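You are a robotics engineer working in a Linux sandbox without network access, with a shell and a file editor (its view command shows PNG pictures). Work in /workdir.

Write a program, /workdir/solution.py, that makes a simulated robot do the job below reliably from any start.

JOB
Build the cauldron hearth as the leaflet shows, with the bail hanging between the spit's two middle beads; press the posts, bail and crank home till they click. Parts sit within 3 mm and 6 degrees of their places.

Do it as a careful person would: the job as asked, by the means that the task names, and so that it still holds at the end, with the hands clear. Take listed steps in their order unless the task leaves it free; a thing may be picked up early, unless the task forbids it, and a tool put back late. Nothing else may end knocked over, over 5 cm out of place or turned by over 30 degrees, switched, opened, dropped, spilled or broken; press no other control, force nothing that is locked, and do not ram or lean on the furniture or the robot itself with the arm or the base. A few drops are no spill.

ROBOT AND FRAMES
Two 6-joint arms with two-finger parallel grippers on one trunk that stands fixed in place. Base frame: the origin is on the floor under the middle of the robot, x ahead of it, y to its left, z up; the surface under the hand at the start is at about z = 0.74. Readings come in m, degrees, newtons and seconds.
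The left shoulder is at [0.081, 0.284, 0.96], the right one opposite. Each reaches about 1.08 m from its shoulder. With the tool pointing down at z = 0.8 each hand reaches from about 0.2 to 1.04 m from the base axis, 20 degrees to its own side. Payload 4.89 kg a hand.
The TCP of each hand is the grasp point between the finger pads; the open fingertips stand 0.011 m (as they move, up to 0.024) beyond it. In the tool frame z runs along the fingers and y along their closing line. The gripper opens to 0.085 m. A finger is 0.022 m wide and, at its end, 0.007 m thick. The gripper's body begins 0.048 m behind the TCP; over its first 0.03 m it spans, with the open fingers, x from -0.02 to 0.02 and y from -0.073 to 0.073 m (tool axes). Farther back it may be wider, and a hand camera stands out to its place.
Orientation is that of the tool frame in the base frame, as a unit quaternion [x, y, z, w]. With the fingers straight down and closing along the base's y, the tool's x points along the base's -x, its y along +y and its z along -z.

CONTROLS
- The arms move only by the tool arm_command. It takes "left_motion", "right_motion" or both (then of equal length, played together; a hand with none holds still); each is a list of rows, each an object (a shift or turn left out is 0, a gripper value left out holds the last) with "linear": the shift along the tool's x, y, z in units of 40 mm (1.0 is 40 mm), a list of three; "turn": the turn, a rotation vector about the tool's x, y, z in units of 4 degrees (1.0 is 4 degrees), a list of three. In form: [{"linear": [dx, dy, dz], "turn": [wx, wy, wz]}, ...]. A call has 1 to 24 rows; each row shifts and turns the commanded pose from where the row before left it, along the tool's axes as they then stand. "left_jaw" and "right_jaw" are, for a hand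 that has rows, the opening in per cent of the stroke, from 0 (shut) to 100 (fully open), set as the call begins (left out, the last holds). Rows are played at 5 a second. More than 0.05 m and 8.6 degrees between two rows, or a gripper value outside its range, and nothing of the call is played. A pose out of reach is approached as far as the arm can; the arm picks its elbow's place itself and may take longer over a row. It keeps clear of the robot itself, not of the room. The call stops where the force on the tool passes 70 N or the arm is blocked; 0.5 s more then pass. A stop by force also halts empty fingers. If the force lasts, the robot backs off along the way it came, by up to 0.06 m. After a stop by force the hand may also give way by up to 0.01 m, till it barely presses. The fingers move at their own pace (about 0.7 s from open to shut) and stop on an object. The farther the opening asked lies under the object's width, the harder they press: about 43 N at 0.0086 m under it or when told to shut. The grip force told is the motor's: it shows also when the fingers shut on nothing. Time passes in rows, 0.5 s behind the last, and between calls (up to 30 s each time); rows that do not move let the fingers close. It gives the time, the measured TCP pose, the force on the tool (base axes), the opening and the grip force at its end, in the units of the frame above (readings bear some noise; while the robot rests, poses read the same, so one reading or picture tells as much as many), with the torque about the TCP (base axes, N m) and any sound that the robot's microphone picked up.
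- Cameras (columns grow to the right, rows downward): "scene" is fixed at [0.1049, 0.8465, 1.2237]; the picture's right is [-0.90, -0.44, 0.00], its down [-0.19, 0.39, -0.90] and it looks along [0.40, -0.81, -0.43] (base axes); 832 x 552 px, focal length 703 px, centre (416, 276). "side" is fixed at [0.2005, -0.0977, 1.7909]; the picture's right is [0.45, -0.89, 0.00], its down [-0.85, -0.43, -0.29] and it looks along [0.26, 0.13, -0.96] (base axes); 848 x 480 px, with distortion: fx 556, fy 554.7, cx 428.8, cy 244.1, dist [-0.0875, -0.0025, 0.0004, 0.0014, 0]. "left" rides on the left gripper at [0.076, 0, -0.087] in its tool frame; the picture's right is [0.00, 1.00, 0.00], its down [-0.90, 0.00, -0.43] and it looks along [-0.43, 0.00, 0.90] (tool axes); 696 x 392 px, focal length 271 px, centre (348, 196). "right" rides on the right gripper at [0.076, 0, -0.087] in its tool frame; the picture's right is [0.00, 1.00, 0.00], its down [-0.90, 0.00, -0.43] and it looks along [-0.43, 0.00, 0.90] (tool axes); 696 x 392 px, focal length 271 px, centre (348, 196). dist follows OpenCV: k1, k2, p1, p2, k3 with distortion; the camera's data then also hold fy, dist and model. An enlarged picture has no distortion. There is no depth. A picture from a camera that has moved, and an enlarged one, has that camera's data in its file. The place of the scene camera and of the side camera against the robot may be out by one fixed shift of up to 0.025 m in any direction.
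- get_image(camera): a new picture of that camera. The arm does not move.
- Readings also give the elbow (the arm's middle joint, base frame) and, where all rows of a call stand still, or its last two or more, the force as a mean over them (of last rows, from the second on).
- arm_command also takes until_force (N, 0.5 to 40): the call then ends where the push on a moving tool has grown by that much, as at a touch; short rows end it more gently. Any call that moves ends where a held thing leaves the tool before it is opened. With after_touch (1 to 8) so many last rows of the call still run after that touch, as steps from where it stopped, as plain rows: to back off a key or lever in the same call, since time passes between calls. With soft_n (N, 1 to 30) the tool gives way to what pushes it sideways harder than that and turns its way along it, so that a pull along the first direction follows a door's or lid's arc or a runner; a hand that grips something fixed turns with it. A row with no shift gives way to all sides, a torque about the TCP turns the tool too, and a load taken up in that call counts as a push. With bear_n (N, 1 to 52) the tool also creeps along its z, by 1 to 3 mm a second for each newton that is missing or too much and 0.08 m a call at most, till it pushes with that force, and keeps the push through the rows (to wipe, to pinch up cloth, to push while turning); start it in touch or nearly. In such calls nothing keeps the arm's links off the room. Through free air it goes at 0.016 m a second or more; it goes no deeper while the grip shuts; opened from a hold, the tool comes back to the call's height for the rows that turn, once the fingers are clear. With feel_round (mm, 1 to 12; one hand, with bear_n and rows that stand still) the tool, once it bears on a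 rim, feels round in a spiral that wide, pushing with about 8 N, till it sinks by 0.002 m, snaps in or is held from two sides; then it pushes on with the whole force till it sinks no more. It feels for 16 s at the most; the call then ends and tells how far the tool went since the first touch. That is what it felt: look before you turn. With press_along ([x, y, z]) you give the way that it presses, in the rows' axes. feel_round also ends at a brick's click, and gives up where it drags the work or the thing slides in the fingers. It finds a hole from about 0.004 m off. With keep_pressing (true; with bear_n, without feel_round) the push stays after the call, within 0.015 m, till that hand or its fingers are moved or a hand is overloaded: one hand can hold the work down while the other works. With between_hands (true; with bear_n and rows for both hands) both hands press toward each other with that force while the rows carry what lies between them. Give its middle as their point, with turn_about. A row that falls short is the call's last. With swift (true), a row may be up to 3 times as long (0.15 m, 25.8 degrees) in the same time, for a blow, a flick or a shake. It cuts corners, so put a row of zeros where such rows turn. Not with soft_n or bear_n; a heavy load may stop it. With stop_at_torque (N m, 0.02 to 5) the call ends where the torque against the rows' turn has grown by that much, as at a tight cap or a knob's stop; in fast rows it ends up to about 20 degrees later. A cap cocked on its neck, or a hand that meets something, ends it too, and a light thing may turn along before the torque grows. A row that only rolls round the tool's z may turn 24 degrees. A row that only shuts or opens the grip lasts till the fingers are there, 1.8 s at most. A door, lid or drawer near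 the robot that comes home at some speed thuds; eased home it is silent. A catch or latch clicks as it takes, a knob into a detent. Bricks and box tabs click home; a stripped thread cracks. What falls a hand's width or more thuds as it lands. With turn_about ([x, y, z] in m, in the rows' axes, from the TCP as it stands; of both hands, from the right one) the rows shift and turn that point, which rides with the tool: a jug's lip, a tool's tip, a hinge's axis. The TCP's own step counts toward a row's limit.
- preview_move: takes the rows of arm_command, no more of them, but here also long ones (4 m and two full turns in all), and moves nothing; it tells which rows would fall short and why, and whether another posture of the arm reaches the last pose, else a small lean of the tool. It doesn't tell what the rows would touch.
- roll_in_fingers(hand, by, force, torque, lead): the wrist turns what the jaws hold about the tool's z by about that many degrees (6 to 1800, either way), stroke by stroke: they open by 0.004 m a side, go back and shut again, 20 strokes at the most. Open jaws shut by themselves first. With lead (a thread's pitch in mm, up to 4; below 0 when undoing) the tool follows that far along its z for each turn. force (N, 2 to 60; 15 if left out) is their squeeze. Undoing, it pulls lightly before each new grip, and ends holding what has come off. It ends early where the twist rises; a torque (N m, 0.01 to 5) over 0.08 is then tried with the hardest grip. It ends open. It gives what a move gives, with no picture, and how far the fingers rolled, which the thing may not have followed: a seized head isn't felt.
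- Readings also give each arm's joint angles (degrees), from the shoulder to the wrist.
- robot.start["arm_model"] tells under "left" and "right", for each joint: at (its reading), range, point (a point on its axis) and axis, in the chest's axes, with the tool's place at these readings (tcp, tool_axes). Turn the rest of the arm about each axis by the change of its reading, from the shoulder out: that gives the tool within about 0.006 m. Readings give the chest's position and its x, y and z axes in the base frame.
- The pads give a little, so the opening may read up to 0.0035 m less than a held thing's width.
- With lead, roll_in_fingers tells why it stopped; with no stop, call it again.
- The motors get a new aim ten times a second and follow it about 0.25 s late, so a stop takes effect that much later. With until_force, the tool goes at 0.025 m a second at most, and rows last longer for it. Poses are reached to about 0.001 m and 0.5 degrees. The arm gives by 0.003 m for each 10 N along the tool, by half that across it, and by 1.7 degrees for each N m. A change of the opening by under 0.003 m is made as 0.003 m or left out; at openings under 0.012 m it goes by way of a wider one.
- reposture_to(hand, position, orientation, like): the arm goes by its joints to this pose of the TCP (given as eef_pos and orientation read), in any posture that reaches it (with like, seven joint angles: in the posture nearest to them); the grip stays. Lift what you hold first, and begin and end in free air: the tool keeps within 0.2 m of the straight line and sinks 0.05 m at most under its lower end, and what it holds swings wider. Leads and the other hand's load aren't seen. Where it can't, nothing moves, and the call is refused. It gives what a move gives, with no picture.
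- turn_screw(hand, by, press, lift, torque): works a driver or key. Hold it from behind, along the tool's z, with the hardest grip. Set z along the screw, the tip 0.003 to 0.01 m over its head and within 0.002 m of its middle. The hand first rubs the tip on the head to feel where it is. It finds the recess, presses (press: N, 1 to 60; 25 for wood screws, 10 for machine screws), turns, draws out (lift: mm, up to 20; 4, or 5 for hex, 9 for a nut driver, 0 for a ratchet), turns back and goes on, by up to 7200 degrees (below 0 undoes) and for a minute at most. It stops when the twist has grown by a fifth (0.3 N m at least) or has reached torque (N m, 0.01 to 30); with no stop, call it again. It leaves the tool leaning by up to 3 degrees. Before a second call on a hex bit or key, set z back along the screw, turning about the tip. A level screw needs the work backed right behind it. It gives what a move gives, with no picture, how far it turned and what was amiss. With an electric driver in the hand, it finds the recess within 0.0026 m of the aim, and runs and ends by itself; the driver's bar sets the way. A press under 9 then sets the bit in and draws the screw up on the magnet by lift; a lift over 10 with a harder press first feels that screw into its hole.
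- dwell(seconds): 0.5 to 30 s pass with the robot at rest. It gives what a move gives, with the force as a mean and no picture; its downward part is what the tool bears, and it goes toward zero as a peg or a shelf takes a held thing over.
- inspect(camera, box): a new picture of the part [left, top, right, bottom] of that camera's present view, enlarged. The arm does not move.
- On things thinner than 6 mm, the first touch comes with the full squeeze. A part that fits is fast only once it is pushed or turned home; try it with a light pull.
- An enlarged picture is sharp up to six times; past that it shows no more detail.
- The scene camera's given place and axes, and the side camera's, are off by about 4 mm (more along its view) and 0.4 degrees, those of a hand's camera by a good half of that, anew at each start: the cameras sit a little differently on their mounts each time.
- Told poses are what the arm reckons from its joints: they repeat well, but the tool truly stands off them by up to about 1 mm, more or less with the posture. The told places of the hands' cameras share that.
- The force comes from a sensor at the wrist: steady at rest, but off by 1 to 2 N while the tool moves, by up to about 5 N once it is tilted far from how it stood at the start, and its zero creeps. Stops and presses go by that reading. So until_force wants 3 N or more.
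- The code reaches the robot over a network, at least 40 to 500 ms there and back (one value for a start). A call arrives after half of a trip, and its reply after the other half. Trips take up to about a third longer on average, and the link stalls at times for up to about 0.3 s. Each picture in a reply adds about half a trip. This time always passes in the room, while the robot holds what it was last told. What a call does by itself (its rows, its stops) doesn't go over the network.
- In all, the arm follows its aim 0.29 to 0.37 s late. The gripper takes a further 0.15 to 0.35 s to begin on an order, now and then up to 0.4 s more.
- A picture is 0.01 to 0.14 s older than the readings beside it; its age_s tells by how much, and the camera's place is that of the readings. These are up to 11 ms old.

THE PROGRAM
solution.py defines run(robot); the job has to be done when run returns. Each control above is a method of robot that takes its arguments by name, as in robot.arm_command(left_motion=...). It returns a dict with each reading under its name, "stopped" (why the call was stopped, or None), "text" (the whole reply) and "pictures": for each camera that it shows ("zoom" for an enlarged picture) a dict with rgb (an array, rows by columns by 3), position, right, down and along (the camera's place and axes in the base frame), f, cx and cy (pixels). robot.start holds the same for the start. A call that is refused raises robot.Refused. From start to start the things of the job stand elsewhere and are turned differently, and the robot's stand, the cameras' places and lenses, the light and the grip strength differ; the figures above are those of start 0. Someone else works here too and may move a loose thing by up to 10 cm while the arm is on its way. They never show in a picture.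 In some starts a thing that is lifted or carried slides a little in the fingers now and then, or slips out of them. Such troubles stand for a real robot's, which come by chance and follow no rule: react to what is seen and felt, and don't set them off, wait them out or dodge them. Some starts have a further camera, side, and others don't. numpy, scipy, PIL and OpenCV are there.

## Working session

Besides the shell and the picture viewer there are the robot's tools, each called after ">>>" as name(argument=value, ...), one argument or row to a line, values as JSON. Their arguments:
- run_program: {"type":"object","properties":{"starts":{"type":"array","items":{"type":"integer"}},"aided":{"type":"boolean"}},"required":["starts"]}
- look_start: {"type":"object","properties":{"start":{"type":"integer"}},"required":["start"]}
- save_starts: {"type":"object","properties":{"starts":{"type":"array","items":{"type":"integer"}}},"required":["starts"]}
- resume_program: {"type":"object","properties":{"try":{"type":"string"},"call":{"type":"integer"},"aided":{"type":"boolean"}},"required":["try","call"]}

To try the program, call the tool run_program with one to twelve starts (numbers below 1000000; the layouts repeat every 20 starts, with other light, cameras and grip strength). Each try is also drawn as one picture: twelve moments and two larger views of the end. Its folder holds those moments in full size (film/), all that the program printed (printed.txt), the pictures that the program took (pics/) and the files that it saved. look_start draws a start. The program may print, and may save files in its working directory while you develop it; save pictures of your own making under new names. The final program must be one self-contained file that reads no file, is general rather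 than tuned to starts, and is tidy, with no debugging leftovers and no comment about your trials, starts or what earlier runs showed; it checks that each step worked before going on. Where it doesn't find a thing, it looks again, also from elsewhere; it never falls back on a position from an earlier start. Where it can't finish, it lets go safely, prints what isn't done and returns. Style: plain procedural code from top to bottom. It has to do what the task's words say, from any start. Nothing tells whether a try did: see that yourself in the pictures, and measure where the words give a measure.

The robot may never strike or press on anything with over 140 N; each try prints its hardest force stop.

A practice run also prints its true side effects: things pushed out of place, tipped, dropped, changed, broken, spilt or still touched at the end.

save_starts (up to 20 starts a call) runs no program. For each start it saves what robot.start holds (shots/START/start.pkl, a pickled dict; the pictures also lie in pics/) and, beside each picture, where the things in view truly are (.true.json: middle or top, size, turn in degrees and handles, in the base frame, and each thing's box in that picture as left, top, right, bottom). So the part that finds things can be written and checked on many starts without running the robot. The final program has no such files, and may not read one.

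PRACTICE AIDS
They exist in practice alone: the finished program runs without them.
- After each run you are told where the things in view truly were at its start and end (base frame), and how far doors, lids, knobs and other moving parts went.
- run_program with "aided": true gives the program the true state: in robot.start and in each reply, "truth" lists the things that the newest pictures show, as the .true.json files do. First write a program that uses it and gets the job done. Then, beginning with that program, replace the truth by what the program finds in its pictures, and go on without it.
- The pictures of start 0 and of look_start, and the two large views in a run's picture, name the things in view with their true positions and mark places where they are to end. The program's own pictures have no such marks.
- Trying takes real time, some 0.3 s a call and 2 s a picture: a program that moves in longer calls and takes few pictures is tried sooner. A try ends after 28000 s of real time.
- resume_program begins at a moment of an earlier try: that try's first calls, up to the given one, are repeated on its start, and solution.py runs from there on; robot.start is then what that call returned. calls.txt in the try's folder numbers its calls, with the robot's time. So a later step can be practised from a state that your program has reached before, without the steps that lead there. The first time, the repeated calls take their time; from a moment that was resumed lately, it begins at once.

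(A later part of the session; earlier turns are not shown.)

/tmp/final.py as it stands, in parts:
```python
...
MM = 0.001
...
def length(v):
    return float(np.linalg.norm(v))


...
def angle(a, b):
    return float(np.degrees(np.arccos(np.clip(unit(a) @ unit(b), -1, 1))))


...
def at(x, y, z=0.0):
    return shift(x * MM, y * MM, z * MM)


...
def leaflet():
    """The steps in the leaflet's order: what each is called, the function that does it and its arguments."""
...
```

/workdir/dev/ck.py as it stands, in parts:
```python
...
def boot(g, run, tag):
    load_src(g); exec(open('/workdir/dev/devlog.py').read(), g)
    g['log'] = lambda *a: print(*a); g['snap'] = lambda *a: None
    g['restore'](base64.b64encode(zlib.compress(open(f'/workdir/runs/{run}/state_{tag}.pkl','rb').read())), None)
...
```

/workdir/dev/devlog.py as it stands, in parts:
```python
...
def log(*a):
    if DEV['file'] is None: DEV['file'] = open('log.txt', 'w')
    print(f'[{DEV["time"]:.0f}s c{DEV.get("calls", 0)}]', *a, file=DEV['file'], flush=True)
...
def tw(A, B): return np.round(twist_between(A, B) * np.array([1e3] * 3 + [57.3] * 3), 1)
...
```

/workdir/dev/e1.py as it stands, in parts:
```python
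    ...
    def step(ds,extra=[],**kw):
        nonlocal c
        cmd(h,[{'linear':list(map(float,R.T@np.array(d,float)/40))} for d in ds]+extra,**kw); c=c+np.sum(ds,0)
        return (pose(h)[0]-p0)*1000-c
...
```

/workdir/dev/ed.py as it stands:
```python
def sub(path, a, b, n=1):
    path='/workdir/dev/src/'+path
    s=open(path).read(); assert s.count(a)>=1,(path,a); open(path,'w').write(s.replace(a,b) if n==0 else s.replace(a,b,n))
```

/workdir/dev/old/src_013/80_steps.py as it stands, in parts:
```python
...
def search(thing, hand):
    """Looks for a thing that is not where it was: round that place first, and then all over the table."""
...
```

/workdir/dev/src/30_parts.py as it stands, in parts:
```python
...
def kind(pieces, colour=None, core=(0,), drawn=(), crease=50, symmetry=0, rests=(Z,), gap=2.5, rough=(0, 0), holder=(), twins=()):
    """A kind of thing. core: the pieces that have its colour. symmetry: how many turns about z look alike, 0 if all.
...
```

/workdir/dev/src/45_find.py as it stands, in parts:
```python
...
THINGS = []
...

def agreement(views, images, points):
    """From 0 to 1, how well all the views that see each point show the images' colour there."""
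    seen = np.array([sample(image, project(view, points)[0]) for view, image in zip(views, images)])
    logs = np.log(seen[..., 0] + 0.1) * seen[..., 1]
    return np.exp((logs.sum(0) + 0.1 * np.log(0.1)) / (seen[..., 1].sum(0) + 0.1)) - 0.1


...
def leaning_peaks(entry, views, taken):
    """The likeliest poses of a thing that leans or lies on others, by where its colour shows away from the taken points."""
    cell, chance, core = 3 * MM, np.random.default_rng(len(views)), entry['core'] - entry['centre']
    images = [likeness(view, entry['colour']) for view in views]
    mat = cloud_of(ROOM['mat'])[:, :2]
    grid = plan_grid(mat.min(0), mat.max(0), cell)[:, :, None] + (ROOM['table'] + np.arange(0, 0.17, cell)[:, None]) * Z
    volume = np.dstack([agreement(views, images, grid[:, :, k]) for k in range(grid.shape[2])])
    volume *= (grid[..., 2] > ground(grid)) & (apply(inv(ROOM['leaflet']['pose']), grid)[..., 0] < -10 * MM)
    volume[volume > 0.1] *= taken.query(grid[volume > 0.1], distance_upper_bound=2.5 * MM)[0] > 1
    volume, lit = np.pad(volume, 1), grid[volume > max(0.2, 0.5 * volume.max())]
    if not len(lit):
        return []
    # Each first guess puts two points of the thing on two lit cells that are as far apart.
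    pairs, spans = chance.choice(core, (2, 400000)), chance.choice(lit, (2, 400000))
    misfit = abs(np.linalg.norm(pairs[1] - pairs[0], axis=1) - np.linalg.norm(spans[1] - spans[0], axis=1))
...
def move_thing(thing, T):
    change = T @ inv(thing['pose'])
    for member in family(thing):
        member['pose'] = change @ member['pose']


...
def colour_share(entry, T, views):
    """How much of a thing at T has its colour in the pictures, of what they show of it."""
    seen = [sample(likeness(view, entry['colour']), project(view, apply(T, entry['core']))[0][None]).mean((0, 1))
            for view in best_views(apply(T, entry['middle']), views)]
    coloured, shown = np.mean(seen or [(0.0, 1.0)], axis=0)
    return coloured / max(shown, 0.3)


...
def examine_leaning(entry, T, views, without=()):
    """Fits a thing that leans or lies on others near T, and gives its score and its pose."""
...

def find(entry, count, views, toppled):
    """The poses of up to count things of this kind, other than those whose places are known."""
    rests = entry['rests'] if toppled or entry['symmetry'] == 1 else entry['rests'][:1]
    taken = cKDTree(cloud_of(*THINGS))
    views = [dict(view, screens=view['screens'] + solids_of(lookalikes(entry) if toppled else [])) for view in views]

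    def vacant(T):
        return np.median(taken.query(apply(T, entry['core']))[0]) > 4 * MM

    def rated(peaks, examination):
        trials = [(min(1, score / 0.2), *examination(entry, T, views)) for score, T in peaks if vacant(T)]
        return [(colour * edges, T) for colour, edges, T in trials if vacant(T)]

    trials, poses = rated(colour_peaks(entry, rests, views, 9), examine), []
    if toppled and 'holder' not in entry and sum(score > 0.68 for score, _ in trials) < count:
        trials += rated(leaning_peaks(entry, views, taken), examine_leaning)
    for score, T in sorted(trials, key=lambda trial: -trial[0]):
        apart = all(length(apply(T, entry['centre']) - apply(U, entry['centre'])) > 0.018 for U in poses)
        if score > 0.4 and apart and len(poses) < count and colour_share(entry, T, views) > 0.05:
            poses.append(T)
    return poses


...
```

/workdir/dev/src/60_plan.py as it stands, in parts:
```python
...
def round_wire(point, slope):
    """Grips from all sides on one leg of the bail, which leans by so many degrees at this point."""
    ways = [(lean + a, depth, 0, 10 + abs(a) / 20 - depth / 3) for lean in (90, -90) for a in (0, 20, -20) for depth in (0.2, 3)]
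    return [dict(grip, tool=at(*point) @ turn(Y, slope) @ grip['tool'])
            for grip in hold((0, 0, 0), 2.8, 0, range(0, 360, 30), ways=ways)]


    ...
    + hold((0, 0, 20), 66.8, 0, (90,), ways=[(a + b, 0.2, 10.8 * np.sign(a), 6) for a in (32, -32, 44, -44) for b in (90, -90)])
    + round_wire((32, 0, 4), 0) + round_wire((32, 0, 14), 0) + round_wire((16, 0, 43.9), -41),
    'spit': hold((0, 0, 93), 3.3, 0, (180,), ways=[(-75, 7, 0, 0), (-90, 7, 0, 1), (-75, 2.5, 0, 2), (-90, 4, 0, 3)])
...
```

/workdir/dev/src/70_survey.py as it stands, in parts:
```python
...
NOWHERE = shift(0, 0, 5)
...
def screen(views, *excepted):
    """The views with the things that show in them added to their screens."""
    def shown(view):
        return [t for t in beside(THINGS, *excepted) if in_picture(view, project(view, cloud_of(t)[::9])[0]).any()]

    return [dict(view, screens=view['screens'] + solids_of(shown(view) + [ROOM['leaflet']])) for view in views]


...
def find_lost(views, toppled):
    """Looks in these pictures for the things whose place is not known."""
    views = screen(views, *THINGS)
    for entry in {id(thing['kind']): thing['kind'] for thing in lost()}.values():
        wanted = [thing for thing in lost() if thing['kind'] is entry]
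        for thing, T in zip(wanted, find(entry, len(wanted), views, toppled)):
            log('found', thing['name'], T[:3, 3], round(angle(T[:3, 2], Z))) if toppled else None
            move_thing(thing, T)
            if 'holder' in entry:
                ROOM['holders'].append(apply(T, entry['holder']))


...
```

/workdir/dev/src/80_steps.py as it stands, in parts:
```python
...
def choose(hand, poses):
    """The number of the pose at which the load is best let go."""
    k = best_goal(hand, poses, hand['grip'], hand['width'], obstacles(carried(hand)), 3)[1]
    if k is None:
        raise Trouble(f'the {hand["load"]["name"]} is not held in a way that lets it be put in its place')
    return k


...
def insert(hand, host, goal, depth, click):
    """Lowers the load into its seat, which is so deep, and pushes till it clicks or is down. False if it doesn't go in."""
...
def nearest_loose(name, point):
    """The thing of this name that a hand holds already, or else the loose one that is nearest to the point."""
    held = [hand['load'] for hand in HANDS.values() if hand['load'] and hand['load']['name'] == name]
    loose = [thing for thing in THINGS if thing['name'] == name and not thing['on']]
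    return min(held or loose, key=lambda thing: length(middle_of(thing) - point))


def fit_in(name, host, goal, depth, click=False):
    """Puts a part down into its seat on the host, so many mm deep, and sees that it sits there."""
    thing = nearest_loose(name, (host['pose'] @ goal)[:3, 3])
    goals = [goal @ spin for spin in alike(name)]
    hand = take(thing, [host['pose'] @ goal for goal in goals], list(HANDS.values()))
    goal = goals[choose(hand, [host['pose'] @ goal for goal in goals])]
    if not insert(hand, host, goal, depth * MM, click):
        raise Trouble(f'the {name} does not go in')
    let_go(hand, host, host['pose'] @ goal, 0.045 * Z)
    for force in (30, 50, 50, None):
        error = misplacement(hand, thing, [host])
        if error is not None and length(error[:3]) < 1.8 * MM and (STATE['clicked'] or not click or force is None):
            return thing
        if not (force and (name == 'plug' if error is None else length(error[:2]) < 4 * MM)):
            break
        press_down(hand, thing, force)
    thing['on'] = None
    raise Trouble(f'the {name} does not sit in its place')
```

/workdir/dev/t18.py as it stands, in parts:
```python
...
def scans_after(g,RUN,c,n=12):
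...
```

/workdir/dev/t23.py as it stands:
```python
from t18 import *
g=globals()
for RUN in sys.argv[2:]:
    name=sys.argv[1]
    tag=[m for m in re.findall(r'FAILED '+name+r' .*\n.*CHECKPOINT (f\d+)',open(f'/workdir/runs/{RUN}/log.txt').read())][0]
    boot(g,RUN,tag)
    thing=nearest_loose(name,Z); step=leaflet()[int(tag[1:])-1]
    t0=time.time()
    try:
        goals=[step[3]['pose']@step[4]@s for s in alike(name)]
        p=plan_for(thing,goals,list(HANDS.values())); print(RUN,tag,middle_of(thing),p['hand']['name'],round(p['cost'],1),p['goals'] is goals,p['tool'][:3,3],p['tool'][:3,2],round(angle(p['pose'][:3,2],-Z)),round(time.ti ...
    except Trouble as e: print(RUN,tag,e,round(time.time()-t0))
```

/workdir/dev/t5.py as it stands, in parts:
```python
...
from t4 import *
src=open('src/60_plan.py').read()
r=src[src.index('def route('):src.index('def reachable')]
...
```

View /tmp/a.png

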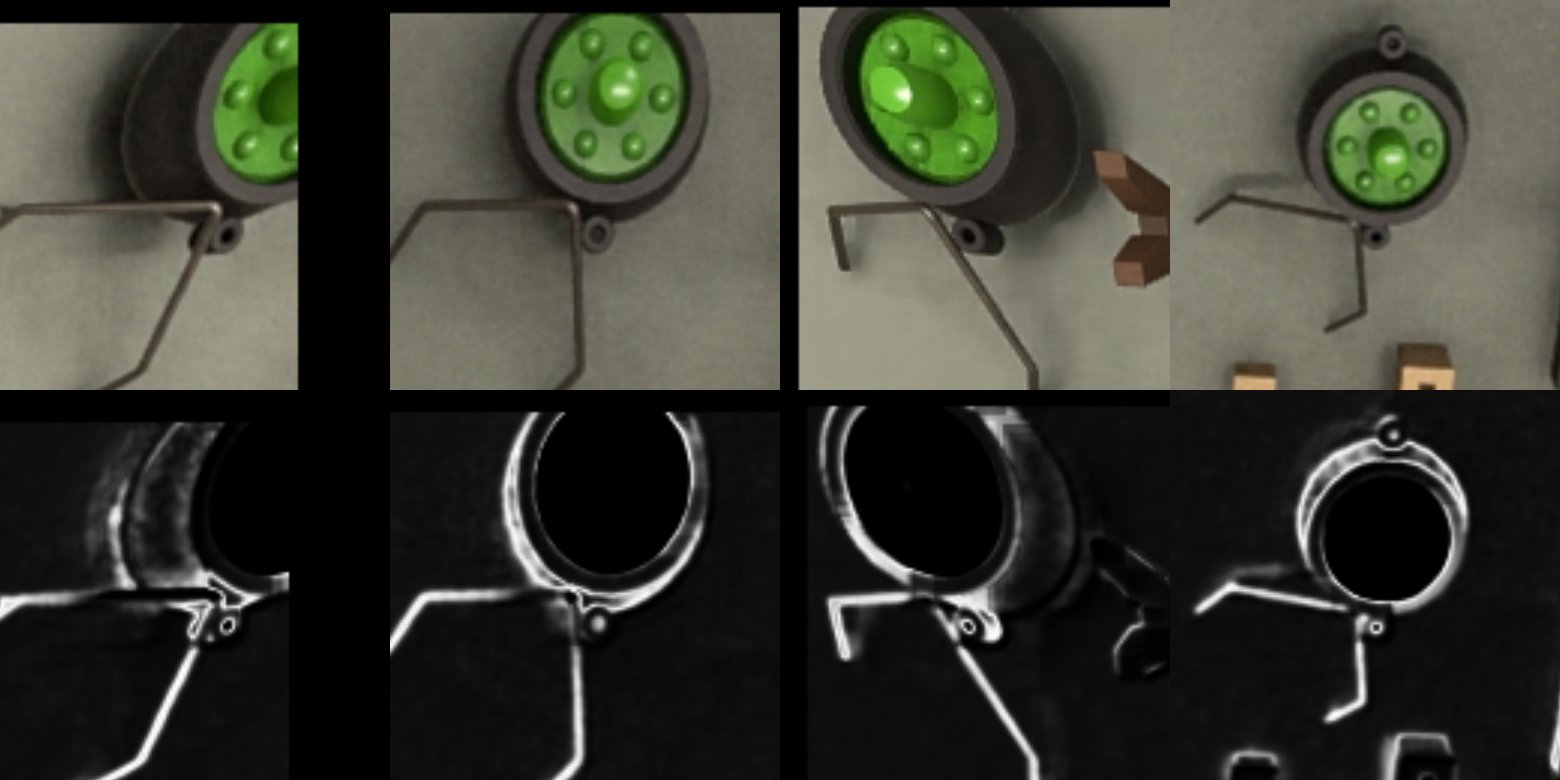

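```bash
cd /workdir/dev; export OMP_NUM_THREADS=1 OPENBLAS_NUM_THREADS=1; head -30 /tmp/o1.txt | cut -c1-90
```

```text
peak 0.32 [0.895 0.287 0.778] edges 0.12 share 0.36 0 True
peak 0.32 [ 0.88  -0.165  0.778] edges 0.11 share 0.0 0 True
peak 0.24 [0.939 0.298 0.747] edges 0.0 share 0.0 90 True
peak 0.21 [0.926 0.346 0.747] edges 0.13 share 0.34 90 True
peak 0.2 [0.916 0.307 0.747] edges 0.23 share 0.34 90 True
peak 0.19 [0.896 0.289 0.747] edges 0.27 share 0.3 90 True
peak 0.18 [ 0.905 -0.34   0.772] edges 0.06 share 0.21 0 True
peak 0.17 [ 0.363 -0.619  0.741] edges 0.26 share 0.2 90 True
peak 0.17 [0.913 0.331 0.747] edges 0.13 share 0.15 90 True
peak 0.16 [0.91  0.271 0.747] edges 0.18 share 0.21 90 True
peak 0.16 [0.885 0.305 0.778] edges 0.0 share 0.2 0 True
peak 0.15 [0.89  0.332 0.778] edges 0.08 share 0.08 0 True
peak 0.15 [ 0.905 -0.41   0.772] edges 0.14 share 0.16 0 True
peak 0.14 [ 0.9   -0.168  0.778] edges 0.08 share 0.19 6 True
peak 0.14 [ 0.231 -0.277  0.741] edges 0.12 share 0.18 90 True
peak 0.14 [ 0.354 -0.578  0.741] edges 0.22 share 0.06 90 True
peak 0.12 [0.897 0.425 0.772] edges 0.1 share 0.16 5 True
peak 0.11 [ 0.525 -0.105  0.778] edges -0.01 share 0.18 0 True
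lean 0.48 [ 0.596 -0.042  0.88 ] edges -0.23 share 0.23 124 True
lean 0.47 [ 0.57  -0.053  0.892] edges -0.19 share 0.33 43 True
lean 0.47 [ 0.595 -0.031  0.89 ] edges -0.24 share 0.18 71 True
lean 0.46 [ 0.566 -0.056  0.882] edges -0.13 share 0.41 131 True
lean 0.42 [ 0.626 -0.13   0.763] edges 0.15 share 0.41 91 True
lean 0.46 [ 0.597 -0.035  0.883] edges -0.25 share 0.2 115 True
lean 0.45 [ 0.569 -0.051  0.886] edges -0.11 share 0.33 118 True
lean 0.41 [ 0.583 -0.118  0.85 ] edges -0.23 share 0.24 90 True
lean 0.41 [ 0.576 -0.087  0.831] edges -0.2 share 0.26 106 True
lean 0.41 [ 0.574 -0.063  0.871] edges -0.14 share 0.26 113 True
lean 0.4 [ 0.559 -0.132  0.887] edges -0.04 share 0.38 67 True
lean 0.39 [ 0.597 -0.055  0.889] edges -0.29 share 0.1 77 True
```

```bash
cd /workdir/dev; export OMP_NUM_THREADS=1 OPENBLAS_NUM_THREADS=1; cat > /tmp/e.py <<'EOF'
import sys; sys.path.insert(0,'/workdir/dev')
from ed import *
sub('45_find.py', '''def agreement(views, images, points):
    """From 0 to 1, how well all the views that see each point show the images' colour there."""
''', '''def agreement(views, images, points, doubt=0.1):
    """From 0 to 1, how well the views that see each point show the images' colour there. doubt counts as so many that don't."""
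''')
sub('45_find.py', "np.exp((logs.sum(0) + 0.1 * np.log(0.1)) / (seen[..., 1].sum(0) + 0.1)) - 0.1", "np.exp((logs.sum(0) + doubt * np.log(0.1)) / (seen[..., 1].sum(0) + doubt)) - 0.1")
sub('45_find.py', "agreement(views, images, grid[:, :, k]) for", "agreement(views, images, grid[:, :, k], 0.6) for")
sub('60_plan.py', "    + round_wire((32, 0, 4), 0) + round_wire((32, 0, 14), 0) + round_wire((16, 0, 43.9), -41),", "    + round_wire((32, 0, 4), 0) + round_wire((32, 0, 14), 0) + round_wire((26, 0, 32.4), -41) + round_wire((14, 0, 46.2), -41),")
EOF
python3 /tmp/e.py; python3 t23.py bail 033_start44 & python3 t21.py 033_start42 s13 576 bail "[0.59,-0.11,0.77]" /tmp/a.png > /tmp/o1.txt 2>&1; wait; grep lean /tmp/o1.txt | head -12
```

```text
033_start44 f14 there is no grip for the bail 7
lean 0.35 [ 0.626 -0.13   0.763] edges 0.15 share 0.39 92 True
lean 0.35 [ 0.611 -0.131  0.769] edges 0.74 share 0.63 49 True
lean 0.34 [ 0.622 -0.126  0.755] edges -0.06 share 0.42 83 True
lean 0.34 [ 0.633 -0.13   0.773] edges -0.05 share 0.44 129 True
lean 0.33 [ 0.613 -0.129  0.768] edges 0.74 share 0.64 49 True
lean 0.32 [ 0.615 -0.117  0.754] edges 0.09 share 0.54 18 True
lean 0.32 [ 0.631 -0.128  0.779] edges 0.03 share 0.55 133 True
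lean 0.31 [ 0.638 -0.11   0.784] edges -0.16 share 0.39 99 True
lean 0.3 [ 0.619 -0.102  0.753] edges -0.1 share 0.36 93 True
lean 0.32 [ 0.633 -0.127  0.779] edges 0.12 share 0.29 79 True
lean 0.29 [ 0.63  -0.094  0.78 ] edges -0.03 share 0.36 139 True
lean 0.3 [ 0.637 -0.11   0.785] edges -0.17 share 0.4 98 True
```

```bash
cd /workdir/dev; export OMP_NUM_THREADS=1 OPENBLAS_NUM_THREADS=1; cat > t25.py <<'EOF'
from t18 import *
g=globals()
cs=[]
for f in sorted(glob.glob('/workdir/runs/03[013]*/log.txt')):
    RUN=f.split('/')[3]; tag='survey'; L=open(f).read().split('\n'); seen=set(); ct=None
    for i,l in enumerate(L):
        m=re.match(r'\[\d+s c(\d+)\] (CHECKPOINT ([sf]\d+)|TROUBLE|found ([a-z ]+) (\[.*\]) (\d+))',l)
        if not m: continue
        if m.group(3): tag=m.group(3) if m.group(3)[0]=='s' else tag; ct=None
        elif m.group(4):
            if ct and (tag,m.group(4)) not in seen and 'cauldron' not in m.group(4):
                seen.add((tag,m.group(4)))
                nxt=next((x for x in L[i+1:i+6] if 'refit '+m.group(4) in x),'')
                cs.append((RUN,tag,ct,m.group(4),np.array(m.group(5)[1:-1].split(),float),int(m.group(6)),'LEANS' in nxt, nxt.split('] ',1)[-1][:30]))
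        elif ct is None: ct=int(m.group(1))
part=int(sys.argv[1]); sel=[c for k,c in enumerate(cs) if c[6] or c[3] in('headstone','bail','post','little gear') or k%4==0]
print(len(cs),len(sel))
for RUN,tag,c,name,p,tilt,leans,nxt in sel[part::2]:
    THINGS.clear(); boot(g,RUN,tag); g['log']=lambda *a:None
    views=screen(scans_after(g,RUN,c),*THINGS)
    if len(views)<12: continue
    gr=[l for l in open(f'/workdir/runs/{RUN}/log.txt') if f'grip {name}' in l and int(l.split(' c')[1].split(']')[0])<c]
    at_=np.array(re.search(r'tilt \d+ \[(.*?)\]',gr[-1]).group(1).split(),float) if gr else p
    thing=nearest_loose(name,at_); entry=thing['kind']=thing['kind'].get('bare',thing['kind']); move_thing(thing,NOWHERE)
    P=find(entry,1,views,True)
    print(RUN,tag,name,'L'*leans,tilt,'->',(round(length(P[0][:3,3]-p)/MM),round(angle(P[0][:3,2],Z))) if P else None,'|',nxt,flush=True)
EOF
(timeout 570 python3 t25.py 0 > /tmp/o1.txt 2>&1 & timeout 570 python3 t25.py 1 > /tmp/o2.txt 2>&1; wait); cat /tmp/o1.txt /tmp/o2.txt | grep -v "\-> ([0-3], " | cut -c1-130; cat /tmp/o1.txt /tmp/o2.txt | wc -l
```

```text
72 45
Traceback (most recent call last):
  File "/workdir/dev/t25.py", line 19, in <module>
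    THINGS.clear(); boot(g,RUN,tag); g['log']=lambda *a:None
    ^^^^^^
NameError: name 'THINGS' is not defined
72 45
Traceback (most recent call last):
  File "/workdir/dev/t25.py", line 19, in <module>
    THINGS.clear(); boot(g,RUN,tag); g['log']=lambda *a:None
    ^^^^^^
NameError: name 'THINGS' is not defined
12
```

```bash
cd /workdir/dev; export OMP_NUM_THREADS=1 OPENBLAS_NUM_THREADS=1; sed -i 's/THINGS.clear(); //' t25.py; (timeout 570 python3 t25.py 0 > /tmp/o1.txt 2>&1 & timeout 570 python3 t25.py 1 > /tmp/o2.txt 2>&1; wait); cat /tmp/o1.txt /tmp/o2.txt | grep -v "\-> ([0-3], " | cut -c1-130; cat /tmp/o1.txt /tmp/o2.txt | wc -l
```

```text
72 45
031_start38 s14 spit L 108 -> (55, 72) | refit spit 0.61 0.76 moved [-0
033_start40 s6 headstone  0 -> (249, 97) | refit headstone 0.35 0.0 moved
033_start40 s12 headstone  1 -> (263, 95) | 
033_start42 s13 bail  129 -> (276, 49) | 
033_start45 s13 bail L 0 -> None | refit bail 0.69 0.89 moved [ 0
033_start54 s12 plug L 121 -> (120, 0) | refit plug 0.41 0.18 moved [ 0
72 45
030_start25 s4 stone L 62 -> (9, 180) | refit stone 0.76 0.15 moved [ 
Traceback (most recent call last):
  File "/workdir/dev/t25.py", line 24, in <module>
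    thing=nearest_loose(name,at_); entry=thing['kind']=thing['kind'].get('bare',thing['kind']); move_thing(thing,NOWHERE)
  File "/workdir/dev/src/80_steps.py", line 363, in nearest_loose
    return min(held or loose, key=lambda thing: length(middle_of(thing) - point))
ValueError: min() iterable argument is empty
40
```

```bash
cd /workdir/dev; export OMP_NUM_THREADS=1 OPENBLAS_NUM_THREADS=1; grep -A200 "STEP bail" ../runs/033_start45/log.txt | grep -i "bail\|TROUBLE" | cut -c1-130 | head -9; sed -i 's/^    gr=\[l for/    if not [t for t in THINGS if t["name"]==name and not t["on"]]: continue\n&/; s/sel\[part::2\]/sel[part::2][int(sys.argv[2]):]/' t25.py; timeout 500 python3 t25.py 1 10 > /tmp/o2.txt 2>&1 & c=$(grep -A30 "STEP bail" ../runs/033_start45/log.txt | grep -m1 TROUBLE | sed 's/.* c\([0-9]*\)\].*/\1/'); p=$(grep -m1 "found bail" ../runs/033_start45/log.txt | sed 's/.*bail \[ *//; s/\].*//; s/  */,/g; s/,$//'); python3 t21.py 033_start45 s13 $c bail "[$p]" /tmp/a.png | grep lean | head; wait; grep -v "\-> ([0-3], " /tmp/o2.txt | cut -c1-130; wc -l /tmp/o2.txt
```

```text
[2106s c1007] STEP bail
[2113s c1011] refit bail 0.59 0.71 moved [ 0.281  0.277 -0.043] tilt 0.6 1 
[2115s c1012] grip bail right cost 0.36 tilt 1 [ 0.601 -0.338  0.816] in part [ 0.  0. -1.] 0.0028
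[2132s c1020] DROP bail 31 32 at [-0.03  -0.174  0.056] tilt 0
[2136s c1023] TROUBLE dropped on purpose ['attempt', 'fit_in', 'insert', 'line_up', 'travel']
[2186s c1059] refit bail 0.46 0.08 moved [ 0.531 -0.39   0.021] tilt 0.1 1 
[2186s c1059] found bail [ 0.498 -0.266  0.779] 0
[2222s c1063] refit bail 0.69 0.89 moved [ 0.044  0.337 -0.047] tilt 0.2 2 LEANS
[2224s c1064] grip bail right cost 0.03 tilt 0 [ 0.499 -0.266  0.849] in part [ 0.  0. -1.] 0.0028
lean 0.29 [ 0.505 -0.282  0.816] edges -0.1 share 0.5 106 True
lean 0.26 [ 0.519 -0.284  0.826] edges -0.19 share 0.43 134 True
lean 0.25 [ 0.529 -0.272  0.834] edges -0.13 share 0.47 173 True
lean 0.25 [ 0.526 -0.252  0.831] edges -0.18 share 0.47 74 True
lean 0.25 [ 0.509 -0.249  0.812] edges -0.1 share 0.48 106 True
lean 0.25 [ 0.364 -0.127  0.879] edges 0.06 share 0.04 73 True
lean 0.25 [ 0.506 -0.265  0.802] edges 0.3 share 0.52 100 True
lean 0.25 [ 0.51  -0.25   0.812] edges 0.17 share 0.52 108 True
lean 0.25 [ 0.525 -0.251  0.83 ] edges -0.2 share 0.41 146 True
lean 0.25 [ 0.517 -0.287  0.827] edges -0.21 share 0.48 63 True
72 45
033_start45 s6 headstone  87 -> (413, 90) | 
033_start54 s13 bail L 38 -> (209, 121) | refit bail 0.23 0.21 moved [ 2
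13 /tmp/o2.txt
```

View /tmp/a.png

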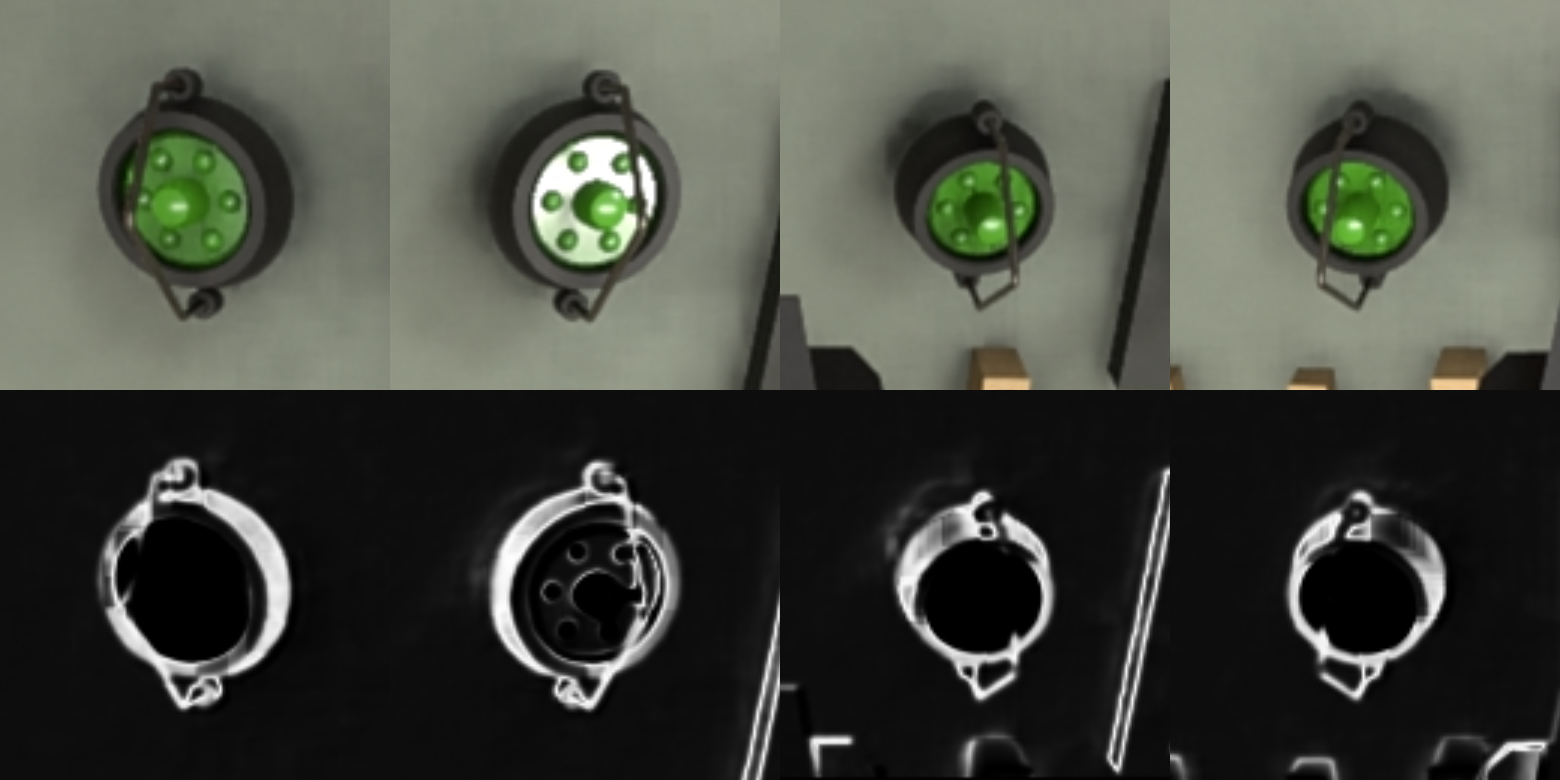

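```bash
cd /workdir/dev; export OMP_NUM_THREADS=1 OPENBLAS_NUM_THREADS=1; cat > /tmp/e.py <<'EOF'
import sys; sys.path.insert(0,'/workdir/dev')
from ed import *
sub('45_find.py', '''def find(entry, count, views, toppled):
    """The poses of up to count things of this kind, other than those whose places are known."""
''', '''def find(wanted, pictures, toppled):
    """Poses for as many as possible of these things of one kind. One that fell may be in the seat that it was to go to."""
    entry, count = wanted[0]['kind'], len(wanted)
''')
sub('45_find.py', "if toppled else [])) for view in views]", "if toppled else [])) for view in pictures]")
sub('45_find.py', """        trials += rated(leaning_peaks(entry, views, taken), examine_leaning)
""", """        trials += rated(leaning_peaks(entry, views, taken), examine_leaning)
        trials += [examine_leaning(entry, at(0, 0, rise) @ thing['seat'], views)
                   for thing in wanted if 'seat' in thing for rise in (0, 7, 14)]
""")
sub('45_find.py', "colour_share(entry, T, views) > 0.05", "colour_share(entry, T, pictures) > 0.05")
sub('70_survey.py', "find(entry, len(wanted), views, toppled)", "find(wanted, views, toppled)")
sub('80_steps.py', """    goal = goals[choose(hand, [host['pose'] @ goal for goal in goals])]
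    if not insert(""", """    goal = goals[choose(hand, [host['pose'] @ goal for goal in goals])]
    thing['seat'] = host['pose'] @ goal
    if not insert(""")
EOF
python3 /tmp/e.py; cat > t26.py <<'EOF'
from t18 import *
g=globals()
for a in sys.argv[1:]:
    RUN,tag,name=a.split(':'); boot(g,RUN,tag); g['log']=lambda *a:None
    txt=open(f'/workdir/runs/{RUN}/log.txt').read(); txt=txt[txt.index('CHECKPOINT '+tag+'\n'):]
    c=int(re.search(r'c(\d+)\] TROUBLE',txt).group(1))
    views=screen(scans_after(g,RUN,c),*THINGS); step=leaflet()[int(tag[1:])]
    thing=nearest_loose(name,(step[3]['pose']@step[4])[:3,3]); thing['kind']=thing['kind'].get('bare',thing['kind']); move_thing(thing,NOWHERE); thing['seat']=step[3]['pose']@step[4]
    P=find([thing],views,True); print(a,[(tw(thing['seat'],T)) for T in P],[round(examine_leaning(thing['kind'],at(0,0,r)@thing['seat'],views)[0],2) for r in (0,7,14)])
EOF
python3 t26.py 033_start45:s13:bail 033_start40:s12:plug 033_start54:s12:plug 033_start54:s13:bail > /tmp/o1.txt & python3 t26.py 033_start42:s13:bail 033_start44:s13:bail 033_start41:s10:post 033_start40:s6:headstone; wait; cat /tmp/o1.txt
```

```text
033_start42:s13:bail [array([ 60.2, -40. , -30.1, -46.9, -19.1,  47.3])] [0.24, 0.23, 0.18]
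033_start44:s13:bail [array([ 76. , -59.1, -30.1,  48.7,  94.4,  94.3])] [0.22, 0.18, -0.14]
033_start41:s10:post [] [-0.03, -0.01, -0.01]
033_start40:s6:headstone [array([ -3. , 370.7,  -7.4, -90.4,  52.3,  62.9])] [0.26, 0.1, 0.1]
033_start45:s13:bail [array([-0.7, -0.2,  1.5,  0.1,  0.4,  0. ])] [0.52, 0.53, 0.53]
033_start40:s12:plug [array([ 0.2, -0. ,  0. , -0.1, -0.5,  2.8])] [0.41, 0.42, 0.23]
033_start54:s12:plug [array([ -76.2,  -83.6,  -11.6,   -0.1,    0.1, -111.1])] [0.12, 0.12, 0.14]
033_start54:s13:bail [array([ 24.2,  -1. ,   2.8, -67.6, 110.6,  53.1])] [0.19, 0.19, -0.22]
```

```bash
cd /workdir/dev; rm -rf old/src_034; cp -r src old/src_034; python3 final.py /tmp/final.py; ./mk; df -h /workdir | tail -1
```

```text
unused globals: []
lines 2197 over 130: 9
2287 ../solution.py
/dev/vda        252G   22G   60G  27% /
```

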